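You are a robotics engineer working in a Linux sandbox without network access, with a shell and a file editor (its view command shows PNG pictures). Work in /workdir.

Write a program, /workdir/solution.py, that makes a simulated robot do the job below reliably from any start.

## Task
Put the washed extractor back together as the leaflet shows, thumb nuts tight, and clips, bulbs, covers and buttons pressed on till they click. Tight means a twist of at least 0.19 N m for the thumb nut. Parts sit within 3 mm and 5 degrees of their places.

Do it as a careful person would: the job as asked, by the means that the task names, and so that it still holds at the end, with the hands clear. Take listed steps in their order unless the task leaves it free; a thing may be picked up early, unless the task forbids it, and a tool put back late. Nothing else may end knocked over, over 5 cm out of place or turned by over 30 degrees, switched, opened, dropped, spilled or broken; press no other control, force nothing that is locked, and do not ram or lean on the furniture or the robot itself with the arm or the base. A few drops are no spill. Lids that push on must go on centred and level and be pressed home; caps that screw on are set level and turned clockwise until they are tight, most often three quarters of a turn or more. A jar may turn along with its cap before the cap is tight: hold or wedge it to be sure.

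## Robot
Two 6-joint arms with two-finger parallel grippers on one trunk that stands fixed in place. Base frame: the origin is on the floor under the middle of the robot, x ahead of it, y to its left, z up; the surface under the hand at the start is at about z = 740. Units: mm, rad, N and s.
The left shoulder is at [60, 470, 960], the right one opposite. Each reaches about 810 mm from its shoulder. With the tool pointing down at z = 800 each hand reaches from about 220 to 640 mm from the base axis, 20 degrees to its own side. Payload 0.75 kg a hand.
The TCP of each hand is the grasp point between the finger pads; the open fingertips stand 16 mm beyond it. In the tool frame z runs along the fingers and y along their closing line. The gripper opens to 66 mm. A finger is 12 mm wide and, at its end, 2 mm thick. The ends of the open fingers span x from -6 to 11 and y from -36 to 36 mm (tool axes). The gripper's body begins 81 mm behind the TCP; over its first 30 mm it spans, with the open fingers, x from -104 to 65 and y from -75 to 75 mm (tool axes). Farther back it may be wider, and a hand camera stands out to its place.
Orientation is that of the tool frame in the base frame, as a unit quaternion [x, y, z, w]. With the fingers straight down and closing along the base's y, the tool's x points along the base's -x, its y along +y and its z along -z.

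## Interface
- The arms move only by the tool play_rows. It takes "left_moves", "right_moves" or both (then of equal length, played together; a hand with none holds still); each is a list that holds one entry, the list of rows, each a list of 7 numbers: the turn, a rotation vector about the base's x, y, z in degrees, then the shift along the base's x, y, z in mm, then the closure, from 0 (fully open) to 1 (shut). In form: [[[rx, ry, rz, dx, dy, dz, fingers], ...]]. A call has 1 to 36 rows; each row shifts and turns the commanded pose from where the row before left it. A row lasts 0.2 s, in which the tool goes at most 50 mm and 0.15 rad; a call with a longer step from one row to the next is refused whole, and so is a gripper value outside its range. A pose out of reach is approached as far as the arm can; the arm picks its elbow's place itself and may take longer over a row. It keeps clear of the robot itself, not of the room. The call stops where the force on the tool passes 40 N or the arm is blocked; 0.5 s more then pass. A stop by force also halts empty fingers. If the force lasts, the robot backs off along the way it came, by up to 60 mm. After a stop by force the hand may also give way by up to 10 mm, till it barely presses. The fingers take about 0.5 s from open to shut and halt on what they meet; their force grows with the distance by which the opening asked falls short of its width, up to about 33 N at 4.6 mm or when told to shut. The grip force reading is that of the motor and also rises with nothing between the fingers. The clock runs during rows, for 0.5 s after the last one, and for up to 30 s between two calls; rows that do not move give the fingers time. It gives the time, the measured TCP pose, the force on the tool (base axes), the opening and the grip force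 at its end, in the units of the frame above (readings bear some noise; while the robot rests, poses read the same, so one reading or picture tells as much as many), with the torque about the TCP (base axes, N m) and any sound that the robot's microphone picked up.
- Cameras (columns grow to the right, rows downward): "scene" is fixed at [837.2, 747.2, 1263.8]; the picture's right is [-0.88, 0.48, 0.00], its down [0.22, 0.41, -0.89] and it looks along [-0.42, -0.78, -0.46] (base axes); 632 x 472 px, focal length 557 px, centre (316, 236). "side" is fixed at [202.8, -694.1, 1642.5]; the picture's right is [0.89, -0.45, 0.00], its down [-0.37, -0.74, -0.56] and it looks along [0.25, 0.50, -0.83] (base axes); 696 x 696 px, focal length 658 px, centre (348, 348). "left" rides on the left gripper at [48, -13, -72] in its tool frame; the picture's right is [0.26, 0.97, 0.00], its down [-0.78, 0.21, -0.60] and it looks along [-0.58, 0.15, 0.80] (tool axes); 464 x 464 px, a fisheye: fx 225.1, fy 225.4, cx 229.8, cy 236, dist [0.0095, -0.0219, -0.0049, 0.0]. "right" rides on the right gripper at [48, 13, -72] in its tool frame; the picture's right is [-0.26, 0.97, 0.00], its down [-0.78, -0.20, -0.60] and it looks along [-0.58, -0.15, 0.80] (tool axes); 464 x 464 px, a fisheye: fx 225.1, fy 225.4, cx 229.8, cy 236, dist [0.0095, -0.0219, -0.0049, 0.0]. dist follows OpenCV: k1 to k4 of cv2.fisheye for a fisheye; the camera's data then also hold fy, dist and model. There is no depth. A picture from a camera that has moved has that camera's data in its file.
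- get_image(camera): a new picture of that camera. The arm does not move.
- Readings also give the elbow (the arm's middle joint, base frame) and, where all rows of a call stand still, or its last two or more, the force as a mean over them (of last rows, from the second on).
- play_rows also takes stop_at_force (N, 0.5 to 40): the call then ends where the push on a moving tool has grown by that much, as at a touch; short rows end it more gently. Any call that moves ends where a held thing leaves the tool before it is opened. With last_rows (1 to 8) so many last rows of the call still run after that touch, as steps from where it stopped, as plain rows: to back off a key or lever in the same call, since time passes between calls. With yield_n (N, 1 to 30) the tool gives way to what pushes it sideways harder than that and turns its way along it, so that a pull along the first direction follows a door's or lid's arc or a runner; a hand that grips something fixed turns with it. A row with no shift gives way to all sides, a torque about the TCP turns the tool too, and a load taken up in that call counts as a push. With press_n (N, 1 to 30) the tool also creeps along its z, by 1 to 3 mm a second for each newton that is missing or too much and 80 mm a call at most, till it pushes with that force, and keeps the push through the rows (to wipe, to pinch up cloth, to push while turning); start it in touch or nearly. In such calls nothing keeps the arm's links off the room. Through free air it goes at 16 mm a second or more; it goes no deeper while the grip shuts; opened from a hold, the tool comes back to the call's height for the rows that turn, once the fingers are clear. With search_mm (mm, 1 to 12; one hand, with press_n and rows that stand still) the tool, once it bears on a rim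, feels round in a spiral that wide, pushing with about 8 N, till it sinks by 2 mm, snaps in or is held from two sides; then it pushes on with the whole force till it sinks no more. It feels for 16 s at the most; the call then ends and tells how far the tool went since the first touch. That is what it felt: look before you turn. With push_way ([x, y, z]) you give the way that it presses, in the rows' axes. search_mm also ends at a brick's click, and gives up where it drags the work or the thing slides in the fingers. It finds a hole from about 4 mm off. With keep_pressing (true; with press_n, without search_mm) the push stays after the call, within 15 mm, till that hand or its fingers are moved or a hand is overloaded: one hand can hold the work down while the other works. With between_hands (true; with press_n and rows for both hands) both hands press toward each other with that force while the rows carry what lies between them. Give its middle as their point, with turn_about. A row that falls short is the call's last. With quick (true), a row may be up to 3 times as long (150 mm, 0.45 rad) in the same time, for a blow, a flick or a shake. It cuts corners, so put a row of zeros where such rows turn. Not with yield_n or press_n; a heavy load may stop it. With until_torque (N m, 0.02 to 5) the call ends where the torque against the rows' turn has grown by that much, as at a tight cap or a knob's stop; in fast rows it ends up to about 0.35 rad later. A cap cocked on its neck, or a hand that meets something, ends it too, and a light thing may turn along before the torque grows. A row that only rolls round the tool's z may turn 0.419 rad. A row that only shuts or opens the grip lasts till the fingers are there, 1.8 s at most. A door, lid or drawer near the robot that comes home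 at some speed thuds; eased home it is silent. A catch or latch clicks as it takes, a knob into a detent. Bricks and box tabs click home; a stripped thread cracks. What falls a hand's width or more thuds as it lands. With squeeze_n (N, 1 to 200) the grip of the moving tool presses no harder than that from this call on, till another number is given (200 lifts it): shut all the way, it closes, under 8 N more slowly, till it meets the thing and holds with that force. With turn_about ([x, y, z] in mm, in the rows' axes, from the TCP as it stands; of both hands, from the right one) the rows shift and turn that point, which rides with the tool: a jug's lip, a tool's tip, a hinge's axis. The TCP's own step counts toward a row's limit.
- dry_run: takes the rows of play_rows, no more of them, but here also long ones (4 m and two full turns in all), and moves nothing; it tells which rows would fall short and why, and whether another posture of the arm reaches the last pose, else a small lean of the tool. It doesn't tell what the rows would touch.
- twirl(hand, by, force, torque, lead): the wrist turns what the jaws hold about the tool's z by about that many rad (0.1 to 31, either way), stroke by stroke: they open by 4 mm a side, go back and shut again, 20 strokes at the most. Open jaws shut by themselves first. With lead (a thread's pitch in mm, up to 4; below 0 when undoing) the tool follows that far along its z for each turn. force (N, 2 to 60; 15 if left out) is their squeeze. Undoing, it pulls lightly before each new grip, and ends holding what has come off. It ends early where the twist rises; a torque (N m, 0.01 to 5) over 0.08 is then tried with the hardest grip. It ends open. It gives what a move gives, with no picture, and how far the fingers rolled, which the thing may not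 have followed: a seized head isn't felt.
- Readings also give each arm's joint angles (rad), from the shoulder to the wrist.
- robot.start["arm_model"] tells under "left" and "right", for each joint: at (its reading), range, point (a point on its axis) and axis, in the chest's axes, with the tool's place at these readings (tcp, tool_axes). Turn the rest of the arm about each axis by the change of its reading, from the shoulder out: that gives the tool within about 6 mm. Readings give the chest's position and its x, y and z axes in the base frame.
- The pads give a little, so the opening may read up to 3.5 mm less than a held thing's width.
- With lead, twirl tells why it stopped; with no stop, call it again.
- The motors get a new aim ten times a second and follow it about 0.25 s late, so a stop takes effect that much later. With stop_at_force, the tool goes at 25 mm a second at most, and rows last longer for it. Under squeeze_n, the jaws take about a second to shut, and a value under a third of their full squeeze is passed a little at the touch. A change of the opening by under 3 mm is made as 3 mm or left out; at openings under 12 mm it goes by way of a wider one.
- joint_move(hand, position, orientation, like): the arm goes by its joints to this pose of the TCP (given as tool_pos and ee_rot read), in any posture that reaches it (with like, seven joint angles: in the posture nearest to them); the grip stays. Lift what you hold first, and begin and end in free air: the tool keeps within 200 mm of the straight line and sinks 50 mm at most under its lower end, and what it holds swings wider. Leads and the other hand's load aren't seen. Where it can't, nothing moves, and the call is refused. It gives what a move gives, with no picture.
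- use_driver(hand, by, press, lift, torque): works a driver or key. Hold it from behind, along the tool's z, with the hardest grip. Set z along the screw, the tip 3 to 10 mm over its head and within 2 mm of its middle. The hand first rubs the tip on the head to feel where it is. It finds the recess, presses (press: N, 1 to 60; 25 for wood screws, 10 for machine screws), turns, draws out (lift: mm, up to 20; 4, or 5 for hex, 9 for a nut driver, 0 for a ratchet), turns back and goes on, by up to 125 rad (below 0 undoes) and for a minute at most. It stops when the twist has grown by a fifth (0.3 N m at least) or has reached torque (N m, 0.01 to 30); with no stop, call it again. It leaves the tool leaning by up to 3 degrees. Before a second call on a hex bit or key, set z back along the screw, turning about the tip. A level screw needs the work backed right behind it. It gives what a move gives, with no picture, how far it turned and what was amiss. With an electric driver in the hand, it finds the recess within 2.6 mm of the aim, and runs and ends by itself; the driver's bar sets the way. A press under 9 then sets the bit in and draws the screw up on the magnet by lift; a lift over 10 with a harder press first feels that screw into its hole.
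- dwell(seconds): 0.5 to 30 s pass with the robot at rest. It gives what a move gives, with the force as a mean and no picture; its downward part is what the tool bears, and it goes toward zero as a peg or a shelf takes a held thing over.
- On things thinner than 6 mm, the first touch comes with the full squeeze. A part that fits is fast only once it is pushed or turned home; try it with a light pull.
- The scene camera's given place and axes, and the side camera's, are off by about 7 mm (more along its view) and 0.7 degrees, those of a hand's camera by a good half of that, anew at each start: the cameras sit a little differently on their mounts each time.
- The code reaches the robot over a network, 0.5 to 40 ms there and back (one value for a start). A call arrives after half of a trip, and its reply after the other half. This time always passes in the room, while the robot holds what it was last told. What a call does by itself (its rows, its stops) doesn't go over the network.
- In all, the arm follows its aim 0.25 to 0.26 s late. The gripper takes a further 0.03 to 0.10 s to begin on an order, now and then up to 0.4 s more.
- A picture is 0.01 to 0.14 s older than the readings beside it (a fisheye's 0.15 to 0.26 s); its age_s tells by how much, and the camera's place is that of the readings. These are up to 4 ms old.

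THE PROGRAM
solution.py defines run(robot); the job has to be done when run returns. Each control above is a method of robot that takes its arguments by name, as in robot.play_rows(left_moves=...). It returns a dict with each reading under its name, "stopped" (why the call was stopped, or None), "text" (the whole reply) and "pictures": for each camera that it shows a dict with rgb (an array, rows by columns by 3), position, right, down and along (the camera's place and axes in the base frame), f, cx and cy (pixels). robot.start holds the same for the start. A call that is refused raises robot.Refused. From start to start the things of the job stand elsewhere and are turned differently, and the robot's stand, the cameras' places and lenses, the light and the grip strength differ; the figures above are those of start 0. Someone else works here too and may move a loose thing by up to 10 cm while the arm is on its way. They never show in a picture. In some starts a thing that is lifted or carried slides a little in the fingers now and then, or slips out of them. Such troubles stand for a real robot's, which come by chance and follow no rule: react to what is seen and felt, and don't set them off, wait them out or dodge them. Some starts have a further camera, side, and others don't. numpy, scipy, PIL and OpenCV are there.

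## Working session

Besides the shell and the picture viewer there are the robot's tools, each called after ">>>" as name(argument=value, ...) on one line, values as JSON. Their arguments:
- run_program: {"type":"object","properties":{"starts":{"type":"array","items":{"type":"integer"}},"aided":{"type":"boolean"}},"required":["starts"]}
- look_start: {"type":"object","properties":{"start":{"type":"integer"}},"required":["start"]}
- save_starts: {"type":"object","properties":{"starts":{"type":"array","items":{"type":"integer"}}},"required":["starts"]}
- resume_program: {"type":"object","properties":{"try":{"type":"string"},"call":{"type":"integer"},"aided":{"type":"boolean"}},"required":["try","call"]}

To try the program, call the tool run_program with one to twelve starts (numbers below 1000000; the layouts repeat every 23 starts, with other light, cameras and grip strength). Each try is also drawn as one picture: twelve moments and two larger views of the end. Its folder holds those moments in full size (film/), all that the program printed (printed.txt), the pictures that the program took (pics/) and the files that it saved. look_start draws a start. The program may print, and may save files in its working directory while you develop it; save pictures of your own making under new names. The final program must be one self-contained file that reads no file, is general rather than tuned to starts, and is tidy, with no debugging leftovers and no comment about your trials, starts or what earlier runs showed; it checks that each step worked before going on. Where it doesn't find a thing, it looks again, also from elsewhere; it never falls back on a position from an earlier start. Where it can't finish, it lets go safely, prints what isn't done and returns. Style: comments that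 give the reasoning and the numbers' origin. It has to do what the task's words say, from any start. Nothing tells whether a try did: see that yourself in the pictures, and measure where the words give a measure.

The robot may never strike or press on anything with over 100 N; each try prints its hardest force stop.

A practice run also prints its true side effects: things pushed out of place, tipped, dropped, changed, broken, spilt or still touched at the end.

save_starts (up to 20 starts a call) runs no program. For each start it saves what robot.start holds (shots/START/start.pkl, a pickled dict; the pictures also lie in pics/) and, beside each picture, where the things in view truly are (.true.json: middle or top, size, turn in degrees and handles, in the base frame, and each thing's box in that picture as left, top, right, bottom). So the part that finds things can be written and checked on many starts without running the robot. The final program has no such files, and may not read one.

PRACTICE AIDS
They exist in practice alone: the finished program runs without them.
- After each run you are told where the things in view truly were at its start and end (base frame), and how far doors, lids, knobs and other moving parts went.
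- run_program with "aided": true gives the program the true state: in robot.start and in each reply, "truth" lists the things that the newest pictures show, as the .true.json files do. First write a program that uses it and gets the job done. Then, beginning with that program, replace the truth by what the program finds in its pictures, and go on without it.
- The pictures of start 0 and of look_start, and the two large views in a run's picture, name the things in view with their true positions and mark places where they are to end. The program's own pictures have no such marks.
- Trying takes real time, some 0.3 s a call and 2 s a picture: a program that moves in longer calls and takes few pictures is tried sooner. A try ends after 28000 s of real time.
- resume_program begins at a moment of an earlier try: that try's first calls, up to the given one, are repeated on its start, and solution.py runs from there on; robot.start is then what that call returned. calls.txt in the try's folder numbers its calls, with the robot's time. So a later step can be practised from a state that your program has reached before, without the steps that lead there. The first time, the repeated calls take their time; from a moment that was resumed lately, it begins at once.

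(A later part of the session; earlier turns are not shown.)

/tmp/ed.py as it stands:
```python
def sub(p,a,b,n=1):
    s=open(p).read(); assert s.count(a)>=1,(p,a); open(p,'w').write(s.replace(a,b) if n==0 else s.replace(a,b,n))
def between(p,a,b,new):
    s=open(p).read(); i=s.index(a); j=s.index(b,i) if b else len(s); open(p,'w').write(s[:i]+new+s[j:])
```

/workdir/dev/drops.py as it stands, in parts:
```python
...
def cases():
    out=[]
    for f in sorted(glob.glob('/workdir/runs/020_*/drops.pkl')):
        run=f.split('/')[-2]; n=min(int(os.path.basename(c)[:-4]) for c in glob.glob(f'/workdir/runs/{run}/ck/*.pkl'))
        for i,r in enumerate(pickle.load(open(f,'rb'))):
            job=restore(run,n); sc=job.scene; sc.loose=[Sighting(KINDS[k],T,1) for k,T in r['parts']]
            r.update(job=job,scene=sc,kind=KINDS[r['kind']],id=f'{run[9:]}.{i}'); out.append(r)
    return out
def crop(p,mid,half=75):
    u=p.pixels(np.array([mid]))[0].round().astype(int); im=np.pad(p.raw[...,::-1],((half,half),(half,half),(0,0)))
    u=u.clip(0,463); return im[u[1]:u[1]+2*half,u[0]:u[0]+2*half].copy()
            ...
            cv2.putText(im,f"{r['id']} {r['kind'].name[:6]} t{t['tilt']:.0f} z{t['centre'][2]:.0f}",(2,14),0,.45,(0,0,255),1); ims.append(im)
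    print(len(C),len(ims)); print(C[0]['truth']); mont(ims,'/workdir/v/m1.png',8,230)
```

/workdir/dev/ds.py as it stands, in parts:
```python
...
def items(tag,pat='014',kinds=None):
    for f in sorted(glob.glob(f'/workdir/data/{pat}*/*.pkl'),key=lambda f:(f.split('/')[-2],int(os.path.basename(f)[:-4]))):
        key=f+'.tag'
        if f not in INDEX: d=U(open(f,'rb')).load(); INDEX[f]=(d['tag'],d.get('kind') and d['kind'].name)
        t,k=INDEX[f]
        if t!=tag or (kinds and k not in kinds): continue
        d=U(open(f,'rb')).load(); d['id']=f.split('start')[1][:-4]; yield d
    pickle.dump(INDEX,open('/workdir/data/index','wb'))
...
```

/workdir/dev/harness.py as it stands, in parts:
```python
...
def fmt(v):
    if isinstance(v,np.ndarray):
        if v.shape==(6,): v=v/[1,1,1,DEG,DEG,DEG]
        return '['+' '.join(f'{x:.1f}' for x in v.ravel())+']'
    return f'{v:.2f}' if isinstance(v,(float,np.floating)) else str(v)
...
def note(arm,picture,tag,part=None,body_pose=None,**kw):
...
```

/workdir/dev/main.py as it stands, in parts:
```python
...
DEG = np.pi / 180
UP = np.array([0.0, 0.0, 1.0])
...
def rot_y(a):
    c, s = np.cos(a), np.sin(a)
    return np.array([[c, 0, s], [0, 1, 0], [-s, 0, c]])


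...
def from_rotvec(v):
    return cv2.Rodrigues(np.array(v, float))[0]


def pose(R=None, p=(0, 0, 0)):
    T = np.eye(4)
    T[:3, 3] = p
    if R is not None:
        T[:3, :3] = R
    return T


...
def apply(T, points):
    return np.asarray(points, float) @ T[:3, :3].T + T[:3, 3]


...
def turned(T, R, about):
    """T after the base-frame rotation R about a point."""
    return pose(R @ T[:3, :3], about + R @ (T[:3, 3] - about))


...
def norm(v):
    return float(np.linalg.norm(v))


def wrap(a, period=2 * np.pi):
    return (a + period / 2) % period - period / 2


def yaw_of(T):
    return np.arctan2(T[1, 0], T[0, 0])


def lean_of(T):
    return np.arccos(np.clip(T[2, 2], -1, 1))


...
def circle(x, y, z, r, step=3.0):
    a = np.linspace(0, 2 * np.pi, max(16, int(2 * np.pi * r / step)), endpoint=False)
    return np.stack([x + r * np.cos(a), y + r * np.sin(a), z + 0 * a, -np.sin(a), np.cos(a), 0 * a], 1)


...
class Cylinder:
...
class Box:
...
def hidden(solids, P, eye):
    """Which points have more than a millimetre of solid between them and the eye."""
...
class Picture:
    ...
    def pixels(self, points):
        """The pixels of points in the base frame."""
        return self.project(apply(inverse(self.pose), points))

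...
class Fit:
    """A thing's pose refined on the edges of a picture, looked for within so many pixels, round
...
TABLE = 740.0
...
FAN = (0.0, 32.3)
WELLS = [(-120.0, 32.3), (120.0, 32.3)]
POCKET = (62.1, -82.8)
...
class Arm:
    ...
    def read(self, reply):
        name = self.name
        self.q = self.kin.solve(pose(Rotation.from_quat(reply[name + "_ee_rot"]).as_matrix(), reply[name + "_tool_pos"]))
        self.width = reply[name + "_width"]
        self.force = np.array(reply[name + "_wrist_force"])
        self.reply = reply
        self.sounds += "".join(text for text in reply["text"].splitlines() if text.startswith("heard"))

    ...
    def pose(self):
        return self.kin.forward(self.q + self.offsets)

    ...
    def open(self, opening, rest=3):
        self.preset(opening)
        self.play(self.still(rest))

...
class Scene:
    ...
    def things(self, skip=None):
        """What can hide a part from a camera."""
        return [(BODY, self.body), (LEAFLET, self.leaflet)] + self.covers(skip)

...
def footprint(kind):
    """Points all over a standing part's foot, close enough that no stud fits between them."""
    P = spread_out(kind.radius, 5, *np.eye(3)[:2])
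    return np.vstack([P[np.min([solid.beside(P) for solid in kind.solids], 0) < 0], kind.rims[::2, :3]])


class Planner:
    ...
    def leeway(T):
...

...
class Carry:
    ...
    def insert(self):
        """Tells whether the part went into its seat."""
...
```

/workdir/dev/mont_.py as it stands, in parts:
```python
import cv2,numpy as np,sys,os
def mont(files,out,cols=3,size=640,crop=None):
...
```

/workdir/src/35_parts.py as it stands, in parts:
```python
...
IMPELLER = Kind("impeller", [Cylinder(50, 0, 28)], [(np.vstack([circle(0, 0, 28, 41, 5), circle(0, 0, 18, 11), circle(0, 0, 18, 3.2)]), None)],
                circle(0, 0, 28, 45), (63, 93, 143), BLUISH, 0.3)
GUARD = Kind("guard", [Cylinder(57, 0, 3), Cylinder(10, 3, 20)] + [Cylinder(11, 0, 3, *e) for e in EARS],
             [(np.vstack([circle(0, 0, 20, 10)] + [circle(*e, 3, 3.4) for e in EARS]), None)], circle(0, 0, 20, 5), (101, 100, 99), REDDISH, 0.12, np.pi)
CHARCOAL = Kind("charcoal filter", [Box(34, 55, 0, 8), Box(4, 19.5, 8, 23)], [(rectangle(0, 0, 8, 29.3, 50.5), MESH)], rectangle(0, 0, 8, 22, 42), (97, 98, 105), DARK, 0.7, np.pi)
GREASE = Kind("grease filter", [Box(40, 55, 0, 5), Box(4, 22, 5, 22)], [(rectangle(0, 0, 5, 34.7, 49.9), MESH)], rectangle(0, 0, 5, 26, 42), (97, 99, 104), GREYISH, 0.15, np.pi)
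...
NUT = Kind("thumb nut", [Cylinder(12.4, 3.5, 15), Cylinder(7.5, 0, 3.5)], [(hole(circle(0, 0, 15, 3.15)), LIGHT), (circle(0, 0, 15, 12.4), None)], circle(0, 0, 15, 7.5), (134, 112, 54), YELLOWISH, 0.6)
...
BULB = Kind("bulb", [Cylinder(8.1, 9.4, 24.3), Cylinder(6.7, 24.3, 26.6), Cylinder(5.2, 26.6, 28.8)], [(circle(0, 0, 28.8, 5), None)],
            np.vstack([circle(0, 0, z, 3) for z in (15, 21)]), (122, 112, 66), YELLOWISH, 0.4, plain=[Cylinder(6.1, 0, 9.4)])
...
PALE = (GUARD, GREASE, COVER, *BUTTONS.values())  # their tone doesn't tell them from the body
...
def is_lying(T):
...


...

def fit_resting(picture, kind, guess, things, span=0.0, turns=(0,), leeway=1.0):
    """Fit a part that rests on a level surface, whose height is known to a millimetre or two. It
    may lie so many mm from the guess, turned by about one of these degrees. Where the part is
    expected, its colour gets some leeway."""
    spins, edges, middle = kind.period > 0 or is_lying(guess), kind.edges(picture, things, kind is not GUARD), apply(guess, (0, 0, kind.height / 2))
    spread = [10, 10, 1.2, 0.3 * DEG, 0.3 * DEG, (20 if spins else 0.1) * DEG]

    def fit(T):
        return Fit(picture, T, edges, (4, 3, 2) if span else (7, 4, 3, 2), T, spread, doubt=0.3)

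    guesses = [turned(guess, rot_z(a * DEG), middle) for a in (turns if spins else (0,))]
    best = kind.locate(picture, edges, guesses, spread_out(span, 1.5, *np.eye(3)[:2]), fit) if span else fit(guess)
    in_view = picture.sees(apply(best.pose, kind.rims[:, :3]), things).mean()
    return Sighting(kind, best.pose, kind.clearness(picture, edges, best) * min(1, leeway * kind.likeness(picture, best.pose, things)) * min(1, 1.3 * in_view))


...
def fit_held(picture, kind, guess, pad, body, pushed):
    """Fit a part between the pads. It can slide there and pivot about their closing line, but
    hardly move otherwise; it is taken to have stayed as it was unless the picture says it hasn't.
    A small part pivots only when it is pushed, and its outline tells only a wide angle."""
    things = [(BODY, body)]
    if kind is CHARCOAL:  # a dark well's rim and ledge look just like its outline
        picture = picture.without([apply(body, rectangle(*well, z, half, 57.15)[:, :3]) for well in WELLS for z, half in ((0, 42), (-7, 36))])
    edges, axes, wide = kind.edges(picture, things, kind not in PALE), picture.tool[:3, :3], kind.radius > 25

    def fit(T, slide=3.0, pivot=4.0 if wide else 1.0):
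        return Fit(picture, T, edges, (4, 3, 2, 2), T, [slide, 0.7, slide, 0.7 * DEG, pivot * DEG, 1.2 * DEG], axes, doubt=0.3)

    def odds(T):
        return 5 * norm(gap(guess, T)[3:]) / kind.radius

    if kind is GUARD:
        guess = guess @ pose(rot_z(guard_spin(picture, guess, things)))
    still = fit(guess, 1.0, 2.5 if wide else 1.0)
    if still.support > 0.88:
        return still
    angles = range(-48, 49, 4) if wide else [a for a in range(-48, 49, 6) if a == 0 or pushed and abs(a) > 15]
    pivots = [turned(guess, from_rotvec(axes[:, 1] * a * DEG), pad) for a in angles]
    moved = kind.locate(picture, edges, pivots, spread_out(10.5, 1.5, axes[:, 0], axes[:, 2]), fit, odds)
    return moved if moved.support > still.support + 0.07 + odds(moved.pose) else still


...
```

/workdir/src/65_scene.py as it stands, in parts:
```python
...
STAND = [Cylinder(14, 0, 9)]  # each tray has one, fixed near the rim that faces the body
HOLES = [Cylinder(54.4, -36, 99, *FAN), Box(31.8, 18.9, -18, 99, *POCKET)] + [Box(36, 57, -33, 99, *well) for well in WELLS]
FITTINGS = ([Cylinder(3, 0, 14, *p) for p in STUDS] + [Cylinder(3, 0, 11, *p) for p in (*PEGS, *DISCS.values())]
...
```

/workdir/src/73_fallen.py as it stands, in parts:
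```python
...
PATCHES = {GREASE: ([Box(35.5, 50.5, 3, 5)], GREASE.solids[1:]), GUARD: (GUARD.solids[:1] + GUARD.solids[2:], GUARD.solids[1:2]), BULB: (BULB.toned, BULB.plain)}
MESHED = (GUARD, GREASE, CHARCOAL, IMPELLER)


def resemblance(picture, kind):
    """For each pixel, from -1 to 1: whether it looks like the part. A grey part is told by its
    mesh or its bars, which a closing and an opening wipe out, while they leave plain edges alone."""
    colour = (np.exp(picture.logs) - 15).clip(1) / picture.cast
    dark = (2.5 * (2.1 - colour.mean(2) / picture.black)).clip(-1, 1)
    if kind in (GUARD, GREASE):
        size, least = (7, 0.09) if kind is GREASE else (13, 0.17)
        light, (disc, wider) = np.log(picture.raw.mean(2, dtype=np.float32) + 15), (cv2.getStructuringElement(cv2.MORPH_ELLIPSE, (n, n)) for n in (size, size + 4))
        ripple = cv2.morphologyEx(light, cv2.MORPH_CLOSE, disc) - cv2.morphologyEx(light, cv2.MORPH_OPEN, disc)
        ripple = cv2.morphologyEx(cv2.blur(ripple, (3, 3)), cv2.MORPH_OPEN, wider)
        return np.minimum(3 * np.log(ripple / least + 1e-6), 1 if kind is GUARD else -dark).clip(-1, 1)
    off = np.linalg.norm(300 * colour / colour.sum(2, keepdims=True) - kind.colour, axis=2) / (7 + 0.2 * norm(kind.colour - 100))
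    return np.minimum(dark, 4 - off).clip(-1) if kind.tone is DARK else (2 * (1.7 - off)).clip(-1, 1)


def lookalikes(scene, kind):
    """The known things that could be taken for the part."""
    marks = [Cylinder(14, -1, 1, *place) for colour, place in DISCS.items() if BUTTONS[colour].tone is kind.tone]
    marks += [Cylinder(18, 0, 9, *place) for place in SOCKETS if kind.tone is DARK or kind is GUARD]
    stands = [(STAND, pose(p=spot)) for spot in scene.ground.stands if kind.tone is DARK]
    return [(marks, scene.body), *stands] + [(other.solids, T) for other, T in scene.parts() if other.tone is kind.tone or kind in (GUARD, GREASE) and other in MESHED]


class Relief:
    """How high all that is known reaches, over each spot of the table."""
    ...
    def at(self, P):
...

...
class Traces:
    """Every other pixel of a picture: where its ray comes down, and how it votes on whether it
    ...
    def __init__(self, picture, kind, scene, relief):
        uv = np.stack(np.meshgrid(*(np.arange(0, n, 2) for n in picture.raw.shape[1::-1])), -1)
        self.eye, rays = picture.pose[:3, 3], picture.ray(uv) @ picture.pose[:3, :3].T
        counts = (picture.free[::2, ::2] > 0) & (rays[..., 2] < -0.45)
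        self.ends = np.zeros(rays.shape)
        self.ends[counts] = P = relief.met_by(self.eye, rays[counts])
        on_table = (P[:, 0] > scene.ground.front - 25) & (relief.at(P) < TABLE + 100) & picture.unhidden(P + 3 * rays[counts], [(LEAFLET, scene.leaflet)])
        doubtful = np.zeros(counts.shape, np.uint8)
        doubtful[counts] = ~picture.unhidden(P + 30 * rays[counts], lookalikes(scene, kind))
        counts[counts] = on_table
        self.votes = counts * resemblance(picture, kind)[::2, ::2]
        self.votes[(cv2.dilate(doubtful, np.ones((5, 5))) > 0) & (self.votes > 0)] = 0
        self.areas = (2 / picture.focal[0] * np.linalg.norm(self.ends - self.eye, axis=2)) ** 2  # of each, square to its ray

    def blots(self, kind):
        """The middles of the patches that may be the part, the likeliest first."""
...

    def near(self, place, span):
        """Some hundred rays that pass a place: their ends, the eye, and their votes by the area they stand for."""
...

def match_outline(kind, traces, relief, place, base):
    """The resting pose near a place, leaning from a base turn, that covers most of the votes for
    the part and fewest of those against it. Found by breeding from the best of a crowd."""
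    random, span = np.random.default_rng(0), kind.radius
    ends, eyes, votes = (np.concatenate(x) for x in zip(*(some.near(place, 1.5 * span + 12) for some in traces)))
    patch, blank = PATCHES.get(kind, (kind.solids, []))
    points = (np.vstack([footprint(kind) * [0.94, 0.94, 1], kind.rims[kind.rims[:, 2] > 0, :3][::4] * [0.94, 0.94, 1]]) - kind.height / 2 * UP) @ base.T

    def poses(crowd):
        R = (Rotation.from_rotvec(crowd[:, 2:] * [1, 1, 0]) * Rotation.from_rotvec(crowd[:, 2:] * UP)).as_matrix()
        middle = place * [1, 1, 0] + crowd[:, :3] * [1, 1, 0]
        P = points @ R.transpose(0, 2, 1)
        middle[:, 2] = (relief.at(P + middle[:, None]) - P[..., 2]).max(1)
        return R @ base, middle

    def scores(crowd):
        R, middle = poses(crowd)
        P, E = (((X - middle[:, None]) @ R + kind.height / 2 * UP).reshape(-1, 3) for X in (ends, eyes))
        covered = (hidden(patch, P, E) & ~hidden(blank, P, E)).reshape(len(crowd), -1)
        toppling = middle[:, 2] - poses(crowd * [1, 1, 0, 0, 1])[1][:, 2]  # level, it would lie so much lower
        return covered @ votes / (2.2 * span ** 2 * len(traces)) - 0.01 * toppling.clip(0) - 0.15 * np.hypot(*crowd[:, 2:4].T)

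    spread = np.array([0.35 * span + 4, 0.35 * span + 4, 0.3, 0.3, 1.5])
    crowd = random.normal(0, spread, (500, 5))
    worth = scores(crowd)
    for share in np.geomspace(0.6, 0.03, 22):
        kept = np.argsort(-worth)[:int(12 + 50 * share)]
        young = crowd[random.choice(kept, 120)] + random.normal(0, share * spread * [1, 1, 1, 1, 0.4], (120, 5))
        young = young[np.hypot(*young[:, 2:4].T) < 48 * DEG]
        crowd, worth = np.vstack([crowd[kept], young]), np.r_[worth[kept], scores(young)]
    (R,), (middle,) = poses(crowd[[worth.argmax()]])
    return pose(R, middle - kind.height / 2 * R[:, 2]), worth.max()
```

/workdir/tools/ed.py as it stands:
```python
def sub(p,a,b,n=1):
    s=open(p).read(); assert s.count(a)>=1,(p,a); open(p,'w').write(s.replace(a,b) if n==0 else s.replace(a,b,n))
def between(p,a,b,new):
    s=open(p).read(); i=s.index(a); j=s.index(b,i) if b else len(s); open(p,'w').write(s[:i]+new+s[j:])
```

```bash
cd /workdir && cat dev/dropexp.py | tail -40; grep -h "left the\|leaves\|slipp" runs/01[4-7]_*/notes.txt | cut -c1-170 | head -8; python3 - <<'E'
import sys; sys.path.insert(0,'/workdir/dev')
from drops import *
import collections
o=collections.defaultdict(list)
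for r in cases():
    t=r['truth']; o[r['kind'].name].append(f"{t['tilt']:.0f}@{t['centre'][2]:.0f}" if t else '?')
for k,v in o.items(): print(k,' '.join(v))
E
```

```text
            if not parts: continue
            part=parts[0]; done.append(part)
            for k in range(3):
                try:
                    move=Planner(sc,job.arms,part,seat).move
                    if not move: break
                    c=Carry(job,part,move); c.pick(); break
                except Setback: move=None
                if part not in sc.loose: break
            if not move: continue
            arm=c.arm; pts=np.vstack([hand_cloud(30)[0],apply(c.hold,kind.rims[::3,:3])])
            path=route(arm,raised(move.place.tool,40),pts,sc.obstacles(part)); k=int(rng.integers(1,len(path)))
            play=arm.play
            def play2(rows,**kw):
                for i in range(k,len(rows)): rows[i]=rows[i][:6]+[max(0,1-(move.pick.width+14)/66)]
                return play(rows[:k+3],**kw)
            arm.play=play2; arm.follow(path[:30]); del arm.play
            arm.preset(66); arm.slack=np.zeros(6); place=apply(arm.pose,PAD); robot.dwell(seconds=2)
            before=[t for t in robot.truth or []]
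            p1=job.look_down(np.array([*place[:2],TABLE+170]))
            known=[apply(p.pose,(0,0,p.kind.height/2)) for p in sc.loose if p is not part and p.kind is kind]
            name=kind.name.split()[0 if 'filter' in kind.name else -1]
            tr=[t for t in robot.truth or [] if name in t['name'] and all(norm(np.array(t['centre'])-m)>12 for m in known)]
            tr=sorted(tr,key=lambda t:norm(np.array(t['centre'][:2])-place[:2]))
            sc.loose.remove(part); rec=dict(kind=kind.name,place=place,first=p1,views=[],truth=tr[0] if tr else None,k=k,n=len(path),parts=[(q.kind.name,q.pose) for q in sc.loose],tilt=tilt_of(move.pick.tool))
            log('DROP',kind.name,k,len(path),place.round(),tr[:1] and {x:tr[0][x] for x in ('centre','tilt')})
            mid=np.array(tr[0]['centre']) if tr else np.array([*place[:2],750.])
            if mid[2]>700:
                a=min(job.arms,key=lambda a:norm(mid-a.kin.shoulder)); b=a.kin.bearing(mid)
                for side in (-1,1):
                    spot=mid*[1,1,0]+rng.normal(0,6,3)+side*40*toward(b+np.pi/2)-20*toward(b); spot[2]=max(mid[2]+(90 if kind.radius>40 else 60),TABLE+(125 if distance(BODY,apply(inverse(sc.body),[mid]))[0]<130 else 75))
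                    rec['views'].append(job.look_down(spot,a))
                t2=[t for t in robot.truth or [] if name in t['name'] and norm(np.array(t['centre'])-mid)<(40 if tr else 150)]
                rec['truth']=t2[0] if t2 else rec['truth']
                if rec['truth']:
                    t=rec['truth']; ghost=Sighting(kind,pose(rot_z(t['yaw']*DEG),np.array(t['centre'])-kind.height/2*UP),1); sc.loose.append(ghost); done.append(ghost)
            for p in [p1]+rec['views']:
                for key in ('logs','texture'): p.__dict__.pop(key,None)
            out.append(rec); pickle.dump(out,open('drops.pkl','wb'))
        except Exception: log('FAILED',traceback.format_exc())
268 t399    > stopped in row 4 (left hand): the held thing left the tool
215 t378    > stopped in row 4 (right hand): the held thing left the tool
441 t682    > stopped in row 3 (right hand): the held thing left the tool
492 t761    > the right: [2.1, 4.9, -5.3] | stopped in row 5 (right hand): the held thing left the tool
493 t762 - SETBACK  why=the bulb slipped out
231 t389    > stopped in row 4 (right hand): the held thing left the tool
262 t390    > stopped in row 4 (right hand): the held thing left the tool
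232 t368    > stopped in row 4 (right hand): the held thing left the tool
impeller 0@758 0@770 0@806 0@793 1@776 40@786 0@758 35@779
guard 30@777 29@776 0@802 29@780 0@802 0@754 0@802 0@754
thumb nut 0@747 0@53 0@799 10@753 0@751 0@747 0@767 0@751 0@751 0@799 0@751 0@799 180@799 90@753 0@799 0@799 90@757 0@751 0@747 0@751 39@770
charcoal filter 7@760 19@805 0@803 8@761 0@755 0@755 18@765 40@787 17@787 12@811 7@760 0@755 0@771 0@755
grease filter 20@816 8@761 9@809 0@803 0@755 11@765 11@813 0@755 12@796 0@751 0@803 0@755 38@782 0@755
red button ? ? ? ? ? ? ? ?
clip 0@801 0@801 0@749 110@754 180@801 0@749 110@784
grease cup 77@767 0@756 40@776 0@760 0@808 9@764 0@760
```

```bash
cd /workdir && for f in $(grep -l "left the tool" runs/0[01]*/notes.txt runs/022*/notes.txt 2>/dev/null | grep -v 020_); do echo "== $f"; grep -n "left the tool" $f | cut -d: -f1 | head -2 | while read n; do head -$n $f | grep MOVE | tail -1 | cut -c1-130; sed -n "$((n-2)),$((n+1))p" $f | cut -c1-130; done; done 2>&1 | head -70
```

```text
== runs/010_start0/notes.txt
268 t449 20 before [  0.1  -0.2 -18.6] after [ -2.8  -9.7 -15.9] turn 119 tq 0.05 0.09 F [-1.5  1.5  0.1] w 22.1 19.1 [([512.0, -1
275 t464 21 before [ -0.4   0.6 -16.2] after [ -5.1 -14.8 -17.4] turn 119 tq 0.05 0.01 F [-2.   3.6  2.8] w 17.1 17.5 [([512.0, -1
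281 t479    > stopped in row 16 (right hand): the held thing left the tool
282 t479 22 before [ -0.3   1.  -16.6] after [ -8.8 -19.3 -16.9] turn 118 tq 0.02 -0.01 F [-2.7 -1.4  0.8] w 0.0 25.7 [([512.0, -1
296 t508 24 before [ -0.7  -0.2 -17.1] after [ -5.4 -14.5 -17.3] turn 119 tq 0.02 0.03 F [-1.3  3.4  2.7] w 16.7 16.5 [([512.0, -1
303 t522 25 before [ -0.1   1.2 -18.3] after [ -5.4 -14.1 -16.8] turn 119 tq 0.09 0.03 F [-9.3 -2.8  1.2] w 16.9 18.5 [([512.0, -1
309 t537    > stopped in row 17 (right hand): the held thing left the tool
310 t537 26 before [  0.1  -1.3 -18.7] after [ -8.8 -18.7 -15.4] turn 118 tq 0.02 -0.09 F [-0.2 -0.9  0.6] w 0.0 25.5 [([512.0, -1
== runs/014_start12/notes.txt
267 t396 l MOVE charcoal filter at=[615.4 402.3 743.7] tilts=[8.0 8.0] cost=78.34 to=seat
267 t396 == checkpoint charcoal filter
267 t396 l MOVE charcoal filter at=[615.4 402.3 743.7] tilts=[8.0 8.0] cost=78.34 to=seat
268 t399    > stopped in row 4 (left hand): the held thing left the tool
269 t399 l find charcoal filter merit=0.00 moved=[0.0 0.0 0.0 0.0 0.0 0.0]
== runs/014_start14/notes.txt
214 t376 r MOVE charcoal filter at=[583.6 -369.4 745.3] tilts=[0.0 0.0] cost=35.60 to=seat
214 t376 == checkpoint charcoal filter
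214 t376 r MOVE charcoal filter at=[583.6 -369.4 745.3] tilts=[0.0 0.0] cost=35.60 to=seat
215 t378    > stopped in row 4 (right hand): the held thing left the tool
216 t378 r find charcoal filter merit=0.64 moved=[-3.8 0.5 -0.8 0.0 -0.2 0.8]
431 t670 r MOVE bulb at=[408.8 -327.6 751.7] tilts=[45.0 -45.0] cost=183.51 to=seat
435 t675 r find bulb merit=0.66 moved=[0.1 -0.0 -4.8 -1.9 -0.0 0.0]
439 t679 r grip  off=[-2.5 -1.9 -4.7 1.0 -1.2 -0.6] missed=5.81 width=31.10 want=16.00 force=4.70
441 t682    > stopped in row 3 (right hand): the held thing left the tool
441 t682 - SETBACK  why=no good grip on the bulb
== runs/014_start19/notes.txt
230 t387 r MOVE charcoal filter at=[573.7 -411.9 743.5] tilts=[0.0 0.0] cost=35.40 to=seat
230 t387 == checkpoint charcoal filter
230 t387 r MOVE charcoal filter at=[573.7 -411.9 743.5] tilts=[0.0 0.0] cost=35.40 to=seat
231 t389    > stopped in row 4 (right hand): the held thing left the tool
232 t389 r find charcoal filter merit=0.39 moved=[-1.8 -1.0 0.0 -0.0 0.0 -0.3]
== runs/014_start20/notes.txt
261 t388 r MOVE charcoal filter at=[628.1 -309.0 742.9] tilts=[8.0 8.0] cost=79.87 to=seat
261 t388 == checkpoint charcoal filter
261 t388 r MOVE charcoal filter at=[628.1 -309.0 742.9] tilts=[8.0 8.0] cost=79.87 to=seat
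262 t390    > stopped in row 4 (right hand): the held thing left the tool
263 t390 r find charcoal filter merit=0.76 moved=[-3.6 6.1 0.1 -0.0 -0.1 0.0]
== runs/014_start21/notes.txt
231 t366 r MOVE charcoal filter at=[572.9 -396.0 742.4] tilts=[0.0 0.0] cost=35.72 to=seat
231 t366 == checkpoint charcoal filter
231 t366 r MOVE charcoal filter at=[572.9 -396.0 742.4] tilts=[0.0 0.0] cost=35.72 to=seat
232 t368    > stopped in row 4 (right hand): the held thing left the tool
233 t368 r find charcoal filter merit=0.83 moved=[16.0 8.7 -0.9 0.0 -0.2 0.7]
== runs/015_start12/notes.txt
474 t662 r MOVE thumb nut at=[521.5 -283.3 743.3] tilts=[21.0 21.0] cost=102.26 to=seat
696 t1008 l stroke  by=45.00 before=[-0.1 0.4 3.5] after=[-9.7 1.0 1.7] start=-0.10 twist=0.27 F=[-15.7 17.5 10.1] w=17.00 true=[4
697 t1010 l free  twist=0.16
702 t1017    > stopped in row 6 (left hand): the held thing left the tool
703 t1017 l stroke  by=45.00 before=[-0.5 -0.3 3.6] after=[-9.5 -3.1 -2.6] start=0.03 twist=-0.12 F=[2.2 -1.0 5.6] w=0.00 true=
474 t662 r MOVE thumb nut at=[521.5 -283.3 743.3] tilts=[21.0 21.0] cost=102.26 to=seat
703 t1017 l stroke  by=45.00 before=[-0.5 -0.3 3.6] after=[-9.5 -3.1 -2.6] start=0.03 twist=-0.12 F=[2.2 -1.0 5.6] w=0.00 true=
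704 t1018 l free  twist=-0.03
709 t1025    > stopped in row 5 (left hand): the held thing left the tool
710 t1025 l stroke  by=45.00 before=[-0.5 -0.1 2.9] after=[-8.4 -3.0 -2.5] start=0.16 twist=-0.10 F=[3.1 -2.4 3.8] w=0.00 true=
== runs/015_start22/notes.txt
1716 t2570 l MOVE yellow button at=[556.9 198.9 743.7] tilts=[21.0 21.0] cost=106.54 to=seat
1786 t2661 r pull  force=11.12 step=5.31 off=[64.3 38.5 -2.2] turn=[-0.3 -0.2 0.4] F=[0.9 1.3 0.2]
1787 t2662 r pull  force=11.29 step=5.53 off=[69.2 41.0 -2.6] turn=[0.1 -0.6 0.5] F=[-21.1 -12.7 0.6]
1788 t2663    > stopped in row 1 (right hand): the held thing left the tool
1788 t2663 r pull  force=11.41 step=19.40 off=[84.7 52.6 8.4] turn=[0.4 -4.2 0.3] F=[4.2 2.7 -0.4]
== runs/015_start4/notes.txt
647 t988 l MOVE thumb nut at=[269.9 -155.3 739.6] tilts=[27.0 27.0] cost=150.71 to=seat
807 t1238 l stroke  by=75.00 before=[-3.7 -0.3 -1.5] after=[5.9 -5.3 -2.1] start=-0.08 twist=1.56 F=[-17.2 10.9 2.1] w=20.00 true=
808 t1240 l free  twist=0.70
813 t1249    > stopped in row 11 (left hand): the held thing left the tool
814 t1249 l stroke  by=75.00 before=[-2.8 2.6 5.8] after=[16.6 -14.4 5.9] start=0.11 twist=-0.17 F=[-7.7 5.4 0.4] w=0.00 true=
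647 t988 l MOVE thumb nut at=[269.9 -155.3 739.6] tilts=[27.0 27.0] cost=150.71 to=seat
821 t1260 l stroke  by=75.00 before=[-2.8 1.5 3.2] after=[8.5 -6.7 4.9] start=-0.06 twist=0.03 F=[-10.5 9.2 1.0] w=17.80 true=
822 t1262 l free  twist=-0.05
```

```bash
cd /workdir && grep -H "slipped out" runs/01[3-9]_*/notes.txt runs/022*/notes.txt | cut -c1-120; for f in $(grep -l "slipped out" runs/01[5-9]_*/notes.txt runs/022*/notes.txt); do n=$(grep -n "slipped out" $f | head -1 | cut -d: -f1); echo == $f; head -$n $f | grep MOVE | tail -1 | cut -c1-130; sed -n "$((n-3)),$((n+4))p" $f | cut -c1-170; done; grep -il "slip\|drop" runs/01[67]*/printed.txt
```

```text
runs/014_start14/notes.txt:493 t762 - SETBACK  why=the bulb slipped out
runs/016_start59/notes.txt:457 t653 - SETBACK  why=the thumb nut slipped out
runs/016_start59/notes.txt:1433 t1997 - SETBACK  why=the grease filter slipped out
runs/016_start60/notes.txt:106 t158 - SETBACK  why=the impeller slipped out
runs/016_start66/notes.txt:748 t1017 - SETBACK  why=the thumb nut slipped out
runs/017_start80/notes.txt:425 t625 - SETBACK  why=the thumb nut slipped out
runs/017_start84/notes.txt:148 t208 - SETBACK  why=the thumb nut slipped out
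== runs/016_start59/notes.txt
446 t640 l MOVE thumb nut at=[521.4 362.1 743.3] tilts=[8.0 8.0] cost=52.47 to=seat
452 t647 l find thumb nut merit=0.97 moved=[-0.1 -0.1 0.3 0.0 0.1 0.0]
456 t651 l grip  off=[0.9 0.4 1.1 -0.1 0.6 0.0] missed=1.12 width=23.30 want=24.60
457 t653    > stopped in row 3 (left hand): the held thing left the tool
457 t653 - SETBACK  why=the thumb nut slipped out
460 t656 l search thumb nut found=[('thumb nut', [522.0, 363.0, 743.0], 0.94)]
460 t656 l MOVE thumb nut at=[522.0 363.3 743.2] tilts=[8.0 8.0] cost=52.49 to=seat
463 t660 l find thumb nut merit=0.99 moved=[0.1 -0.2 -0.3 0.0 0.0 0.0]
466 t662 l find thumb nut merit=0.99 moved=[0.1 0.0 0.5 0.1 0.1 0.0]
== runs/016_start60/notes.txt
94 t114 l MOVE impeller at=[342.0 274.9 744.6] tilts=[0.1 0.0] cost=151.20 to=[300.0 -10.0 740.0]
100 t150 l find impeller merit=0.97 moved=[0.6 0.1 0.5 -0.0 -0.1 -0.0]
105 t156 l grip  off=[2.9 0.3 1.2 -0.3 0.1 0.2] missed=2.68 width=20.40 want=22
106 t158    > stopped in row 3 (left hand): the held thing left the tool
106 t158 - SETBACK  why=the impeller slipped out
109 t161 l search impeller found=[('impeller', [343.0, 276.0, 745.0], 0.99)]
109 t161 l MOVE impeller at=[343.0 275.7 744.7] tilts=[-0.0 0.0] cost=151.14 to=[300.0 -10.0 740.0]
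112 t164 l find impeller merit=0.98 moved=[0.1 0.0 0.1 -0.0 -0.1 -0.0]
115 t167 l find impeller merit=0.97 moved=[0.3 0.3 0.5 0.0 -0.1 0.0]
== runs/016_start66/notes.txt
733 t993 r MOVE thumb nut at=[313.7 -287.8 739.5] tilts=[15.0 15.0] cost=87.55 to=seat
740 t1006 r find thumb nut merit=1.00 moved=[0.1 0.5 0.2 0.1 0.0 -0.0]
745 t1012 r grip  off=[-0.9 2.0 0.7 -0.2 0.2 -0.1] missed=1.46 width=23.40 want=24.60
747 t1015    > heard: thud | stopped in row 5 (right hand): the held thing left the tool
748 t1017 - SETBACK  why=the thumb nut slipped out
751 t1020 r search  found=[]
755 t1031 l search  found=[]
759 t1041 r search  found=[]
763 t1051 l search  found=[]
== runs/017_start80/notes.txt
415 t608 r MOVE thumb nut at=[456.6 -228.4 743.3] tilts=[27.0 27.0] cost=117.98 to=seat
422 t620 r find thumb nut merit=0.98 moved=[-0.0 0.3 0.7 0.1 0.1 -0.0]
424 t624 r grip  off=[-0.7 0.9 0.3 0.3 -0.3 -0.3] missed=0.56 width=23.80 want=24.60
425 t625    > stopped in row 3 (right hand): the held thing left the tool
425 t625 - SETBACK  why=the thumb nut slipped out
428 t630 - search thumb nut found=[('thumb nut', [456.0, -226.0, 743.0], 0.89)]
428 t630 r MOVE thumb nut at=[455.9 -225.6 743.2] tilts=[27.0 27.0] cost=117.97 to=seat
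431 t634 r find thumb nut merit=1.00 moved=[0.6 0.5 -0.6 -0.1 0.0 -0.0]
434 t636 r find thumb nut merit=0.98 moved=[-0.2 0.3 0.7 -0.1 0.1 0.0]
== runs/017_start84/notes.txt
138 t192 r MOVE thumb nut at=[460.6 -341.2 743.4] tilts=[15.0 15.0] cost=63.11 to=seat
145 t204 r find thumb nut merit=0.98 moved=[0.0 0.1 1.4 0.0 0.1 0.0]
147 t207 r grip  off=[-0.2 0.3 1.0 -0.0 0.1 0.0] missed=0.85 width=23.40 want=24.60
148 t208    > stopped in row 3 (right hand): the held thing left the tool
148 t208 - SETBACK  why=the thumb nut slipped out
151 t212 - search thumb nut found=[('thumb nut', [459.0, -342.0, 743.0], 0.9)]
151 t212 r MOVE thumb nut at=[458.7 -342.3 743.4] tilts=[15.0 15.0] cost=63.24 to=seat
154 t215 r find thumb nut merit=0.99 moved=[0.6 -0.2 -0.1 0.0 0.0 0.0]
157 t218 r find thumb nut merit=1.00 moved=[-0.2 0.1 1.5 -0.0 0.1 0.0]
```

```bash
cd /workdir && python3 - <<'E'
import sys; sys.path.insert(0,'tools')
from ed import *
f='src/73_fallen.py'
sub(f,'''MESHED = (GUARD, GREASE, CHARCOAL, IMPELLER)
''','''RIPPLED = {GUARD: (GUARD, GREASE, CHARCOAL, IMPELLER), GREASE: (GUARD, GREASE, IMPELLER)}  # what looks like their bars or mesh
''')
sub(f,'''    if kind in (GUARD, GREASE):
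        size''','''    if kind in RIPPLED:
        size''')
sub(f,'''    off = np.linalg.norm(300''','''    if kind is CHARCOAL:
        return cv2.morphologyEx(dark, cv2.MORPH_CLOSE, np.ones((5, 5)))  # its mesh has light threads
    off = np.linalg.norm(300''')
sub(f,'other.tone is kind.tone or kind in (GUARD, GREASE) and other in MESHED]','other.tone is kind.tone or other in RIPPLED.get(kind, ())]')
sub(f,'''        self.ends = np.zeros(rays.shape)
''','''        self.ends = self.eye + 200 * rays
''')
between(f,'def match_outline(','    return pose(R, middle - kind.height','''def match_outline(kind, traces, relief, place, base):
    """The resting pose near a place, leaning from a base turn, that covers most of the votes for
    the part and fewest of those against it, and its worth. Found by breeding from the best of a
    crowd; each of the crowd is a shift and a turn, with the height counted from where it would rest."""
    random, span = np.random.default_rng(0), kind.radius
    ends, eyes, votes = (np.concatenate(x) for x in zip(*(some.near(place, 1.5 * span + 12) for some in traces)))
    patch, blank = PATCHES.get(kind, (kind.solids, []))
    points = (np.vstack([footprint(kind), kind.rims[kind.rims[:, 2] > 0, :3][::4]]) * [0.94, 0.94, 1] - kind.height / 2 * UP) @ base.T

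    def poses(crowd):
        R = (Rotation.from_rotvec(crowd[:, 3:] * [1, 1, 0]) * Rotation.from_rotvec(crowd[:, 3:] * UP)).as_matrix()
        middle, P = place * [1, 1, 0] + crowd[:, :3], points @ R.transpose(0, 2, 1)
        middle[:, 2] += (relief.at(P + middle[:, None]) - P[..., 2]).max(1)
        return R @ base, middle

    def scores(crowd):
        R, middle = poses(crowd)
        P, E = (((X - middle[:, None]) @ R + kind.height / 2 * UP).reshape(-1, 3) for X in (ends, eyes))
        covered = (hidden(patch, P, E) & ~hidden(blank, P, E)).reshape(len(crowd), -1)
        toppling = middle[:, 2] - poses(crowd * [1, 1, 1, 0, 0, 1])[1][:, 2]  # level, it would lie so much lower
        unlikely = 0.01 * toppling.clip(0) + 0.06 * np.hypot(*crowd[:, 3:5].T) + 0.003 * crowd[:, 2] ** 2
        return covered @ votes / (2.2 * span ** 2 * len(traces)) - unlikely

    spread = np.array([0.35 * span + 4, 0.35 * span + 4, 2, 0.3, 0.3, 0.6])
    crowd = np.c_[random.normal(0, spread[:5], (500, 5)), random.uniform(-np.pi, np.pi, 500)]
    worth = scores(crowd)
    for share in np.geomspace(0.6, 0.03, 22):
        kept = np.argsort(-worth)[:int(12 + 50 * share)]
        young = crowd[random.choice(kept, 120)] + random.normal(0, share * spread, (120, 6))
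        young = young[np.hypot(*young[:, 3:5].T) < 48 * DEG]
        crowd, worth = np.vstack([crowd[kept], young]), np.r_[worth[kept], scores(young)]
    best = crowd[[worth.argmax()]]
    level = best * [1, 1, 0, 0, 0, 1]
    if span * np.hypot(*best[0, 3:5]) < 3 and abs(poses(level)[1] - poses(best)[1]).max() < 4:  # too little to tell
        best = level
    (R,), (middle,) = poses(best)
''')
s=open(f).read().rstrip('\n')+'''


def fallen_part(kind, pictures, traces, scene, relief, place):
    """The part near a place, by its outline in all the pictures and its edges in the last two; or None."""
    bases = [np.eye(3)] + [rot_y(np.pi / 2)] * (kind in (BULB, NUT))
    T, worth = max((match_outline(kind, traces, relief, place, base) for base in bases), key=lambda found: found[1])
    turns = (0, 180) if is_lying(T) else range(0, 180, 9) if kind is GUARD else (-5, 0, 5)
    seen = max((fit_resting(picture, kind, T, scene.things(), 4.5, turns, leeway=3) for picture in pictures[-2:]), key=lambda s: s.merit)
    note(None, pictures[-1], "fallen", (kind, seen.pose), worth=worth, merit=seen.merit, at=seen.middle, lean=lean_of(seen.pose) / DEG)
    return seen if worth > 0.25 and seen.merit > 0.35 else None


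'''
open(f,'w').write(s)
f='src/35_parts.py'
between(f,'def fit_resting(','    best = kind.locate','''def is_leaning(T):
    return bool(0.01 < abs(T[2, 2]) < 0.9999)


def fit_resting(picture, kind, guess, things, span=0.0, turns=(0,), leeway=1.0):
    """Fit a part that rests on a level surface, whose height is known to a millimetre or two, or
    leans on something. It may lie so many mm from the guess, turned by about one of these degrees.
    Where the part is expected, its colour gets some leeway."""
    spins, middle = kind.period > 0 or is_lying(guess), apply(guess, (0, 0, kind.height / 2))
    edges = kind.edges(picture, things, kind is not GUARD and not (kind in PALE and middle[2] > TABLE + 30))
    rise, tip = (2.0, 3 * DEG) if is_leaning(guess) else (1.2, 0.3 * DEG)

    def fit(T):
        return Fit(picture, T, edges, (4, 3, 2) if span else (7, 4, 3, 2), T, [10, 10, rise, tip, tip, (20 if spins else 0.1) * DEG], doubt=0.3)

    guesses = [turned(guess, from_rotvec(a * DEG * way_up(guess)), middle) for a in (turns if spins else (0,))]
''')
sub(f,'''def is_leaning(T):
    return bool(0.01 < abs(T[2, 2]) < 0.9999)
''','''def way_up(T):
    """The normal of the plane on which a part rests."""
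    return UP if is_lying(T) else T[:3, 2]
''')
sub(f,'if is_leaning(guess) else','if way_up(guess)[2] < np.cos(2.5 * DEG) else')
f='src/65_scene.py'
sub(f,'''HOLES = [Cylinder(54.4, -36, 99, *FAN), Box(31.8, 18.9, -18, 99, *POCKET)] + [Box(36, 57, -33, 99, *well) for well in WELLS]''',
'''HOLES = ([Cylinder(54.4, -36, 99, *FAN), Box(31.8, 18.9, -18, 99, *POCKET)]
         + [Box(half, 57, depth, 99, *well) for well in WELLS for half, depth in ((36, -33), (42, -7))])''')
E
bash tools/build.sh; cat > /tmp/fal.py <<'E'
import sys; sys.path.insert(0,'/workdir/dev')
from drops import *
from multiprocessing import Pool
C=[r for r in cases() if r['truth'] and r['views'] and (r['truth']['tilt']<60 or r['kind'] is NUT and r['truth']['tilt']<100) and (r['truth']['tilt']>3 or r['truth']['centre'][2]-r['kind'].height/2>748)]
def one(i):
    r=C[i]; t=r['truth']; k=r['kind']; sc=r['scene']; t0=time.time(); rel=Relief(sc); t1=time.time(); got={}
    main.note=lambda a,p,tag,part,**kw:got.update(kw,T=part[1])
    P=[r['first']]+r['views']; tr=[Traces(p,k,sc,rel) for p in P]; t2=time.time()
    B=tr[0].blots(k); d=[norm((b-t['centre'])[:2]) for b in B]
    s=f"{r['id']:6} {k.name[:6]:6} t{t['tilt']:<3} z{t['centre'][2]} blots {np.round(d[:3])}"
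    if not B or min(d)>60: return s,None
    b=B[int(np.argmin(d))]; ok=fallen_part(k,P,tr,sc,rel,b); T=got['T']
    s+=f" w{got['worth']:.2f} m{got['merit']:.2f} d={fmt(got['at']-t['centre'])} t{got['lean']:.0f}"+(f" y{wrap(yaw_of(T)-t['yaw']*DEG,np.pi)/DEG:.0f}" if k.period else '')+('' if ok else ' NO')
    p=r['views'][1]; q=copy.copy(p); q.raw=p.raw.copy()
    for E,_ in k.edges(p)(T):
        for u in p.pixels(apply(T,E[:,:3])): cv2.circle(q.raw,tuple(u.round().astype(int)),0,(255,0,0),-1)
    im=cv2.resize(crop(q,t['centre'],110 if k.radius>40 else 60),(230,230)); cv2.putText(im,r['id'],(2,14),0,.5,(0,0,255),1)
    return s,im
with Pool(2) as P_: R=P_.map(one,range(len(C)))
print('\n'.join(s for s,_ in R)); mont([im for _,im in R if im is not None],'/workdir/v/m1.png',8,230)
E
time python3 /tmp/fal.py
```

```text
103.1  guard  t30  z777.0 blots [13.] w0.86 m0.95 d=[-1.4 1.4 1.2] t30 y-0
103.3  charco t7   z760.0 blots [14.] w0.91 m1.00 d=[0.2 1.9 0.2] t7 y0
103.4  grease t20  z816.0 blots [4.] w0.70 m1.00 d=[-1.4 1.5 0.4] t20 y1
103.6  charco t19  z805.0 blots [ 14. 255.] w0.95 m1.00 d=[-1.4 0.5 1.9] t14 y-1
103.7  grease t8   z761.0 blots [4.] w0.75 m1.00 d=[-0.5 1.3 1.2] t7 y0
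103.9  clip   t0   z801.0 blots [102. 220.   5.] w1.80 m0.93 d=[-1.4 1.2 0.9] t0
105.0  thumb  t0   z799.0 blots [10.] w2.43 m0.99 d=[3.8 1.9 0.1] t0
105.1  impell t0   z770.0 blots [6.] w1.34 m0.89 d=[3.2 1.7 0.3] t0
105.2  guard  t29  z776.0 blots [15.] w0.80 m0.88 d=[4.1 0.0 1.6] t30 y0
105.3  charco t0   z803.0 blots [239.  23.] w1.18 m1.00 d=[2.7 1.5 -0.2] t0 y0
105.4  grease t9   z809.0 blots [4.] w0.89 m1.00 d=[2.7 1.8 -0.4] t7 y0
105.5  thumb  t10  z753.0 blots [  9. 338. 265.] w1.61 m0.99 d=[5.8 1.5 -0.0] t12
105.6  grease t0   z803.0 blots [17.] w0.94 m1.00 d=[4.2 3.1 -0.2] t0 y1
105.9  clip   t0   z801.0 blots [369.   5. 207.] w1.43 m0.73 d=[2.0 2.0 0.8] t0
110.1  impell t0   z806.0 blots [18.] w1.81 m0.99 d=[5.4 1.4 1.4] t0
110.2  guard  t0   z802.0 blots [22.] w0.65 m0.86 d=[6.8 0.2 2.6] t0 y0
110.4  charco t8   z761.0 blots [  9. 185.] w0.95 m1.00 d=[5.1 1.9 2.8] t8 y0
110.5  thumb  t0   z767.0 blots [10.] w1.73 m1.00 d=[7.3 -0.1 1.2] t0
92.1   impell t0   z793.0 blots [13.] w2.14 m0.95 d=[2.4 2.3 0.3] t0
92.2   guard  t29  z780.0 blots [3.] w0.56 m0.91 d=[5.8 2.0 2.2] t29 y0
92.6   thumb  t0   z799.0 blots [14.] w1.25 m0.99 d=[5.3 2.7 1.7] t0
92.7   charco t18  z765.0 blots [ 10. 132.] w1.04 m1.00 d=[4.2 3.1 0.6] t19 y0
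92.8   grease t11  z765.0 blots [3.] w0.75 m1.00 d=[5.7 3.3 -0.8] t11 y0
92.10  grease t40  z776.0 blots [260.  40.] w0.42 m0.24 d=[4.3 1.5 0.5] t0 y-33 NO
93.1   impell t1   z776.0 blots [8.] w2.05 m0.96 d=[-1.5 0.0 -0.7] t0
93.2   guard  t0   z802.0 blots [8.] w0.76 m0.46 d=[-2.8 -0.9 1.2] t0 y-0
93.3   thumb  t0   z799.0 blots [29.] w1.15 m0.99 d=[-2.5 -0.7 -0.1] t0
93.4   charco t40  z787.0 blots [7.] w0.85 m1.00 d=[-2.8 -0.5 0.1] t40 y0
93.5   grease t11  z813.0 blots [20.] w0.52 m0.95 d=[-0.1 0.9 -7.7] t0 y1
95.0   thumb  t90  z753.0 blots [ 11. 156. 208.] w1.01 m0.88 d=[2.4 1.9 -1.2] t90
95.1   impell t40  z786.0 blots [13.] w1.56 m0.97 d=[2.3 0.8 0.4] t40
95.3   thumb  t0   z799.0 blots [7.] w2.03 m0.99 d=[3.0 1.0 0.7] t0
95.4   charco t17  z787.0 blots [6.] w1.03 m0.97 d=[0.4 0.9 11.9] t9 y2
95.5   grease t12  z796.0 blots [4.] w0.86 m0.83 d=[-0.0 3.7 16.2] t0 y2
95.6   thumb  t0   z799.0 blots [3.] w1.70 m0.97 d=[3.1 0.3 0.3] t0
95.7   charco t12  z811.0 blots [ 29. 175.] w0.80 m0.63 d=[2.0 2.9 -2.5] t6 y-1
95.10  grease t0   z808.0 blots [3.] w0.62 m0.77 d=[2.5 1.1 0.9] t0 y0
97.0   thumb  t90  z757.0 blots [134. 257.]
97.2   guard  t0   z802.0 blots [11.] w0.79 m0.88 d=[2.1 2.5 4.3] t0 y-0
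97.4   charco t7   z760.0 blots [3.] w0.89 m1.00 d=[2.5 2.3 4.7] t6 y-0
97.5   grease t0   z803.0 blots [9.] w0.87 m1.00 d=[1.1 1.0 3.1] t0 y-0
97.10  grease t9   z764.0 blots [  7. 238.] w0.76 m0.92 d=[1.2 0.2 1.0] t12 y1
99.1   impell t35  z779.0 blots [16.] w1.77 m0.99 d=[-3.8 1.5 0.4] t34
99.3   charco t0   z771.0 blots [  7. 120.] w0.97 m0.66 d=[-9.4 -0.0 22.8] t4 y0
99.4   grease t38  z782.0 blots [25.] w0.33 m0.91 d=[-6.3 1.3 3.3] t42 y-0
99.5   thumb  t39  z770.0 blots [2.] w1.62 m0.48 d=[-3.8 0.4 -2.5] t0
real	0m58.247s
user	1m44.947s
sys	0m2.646s
```

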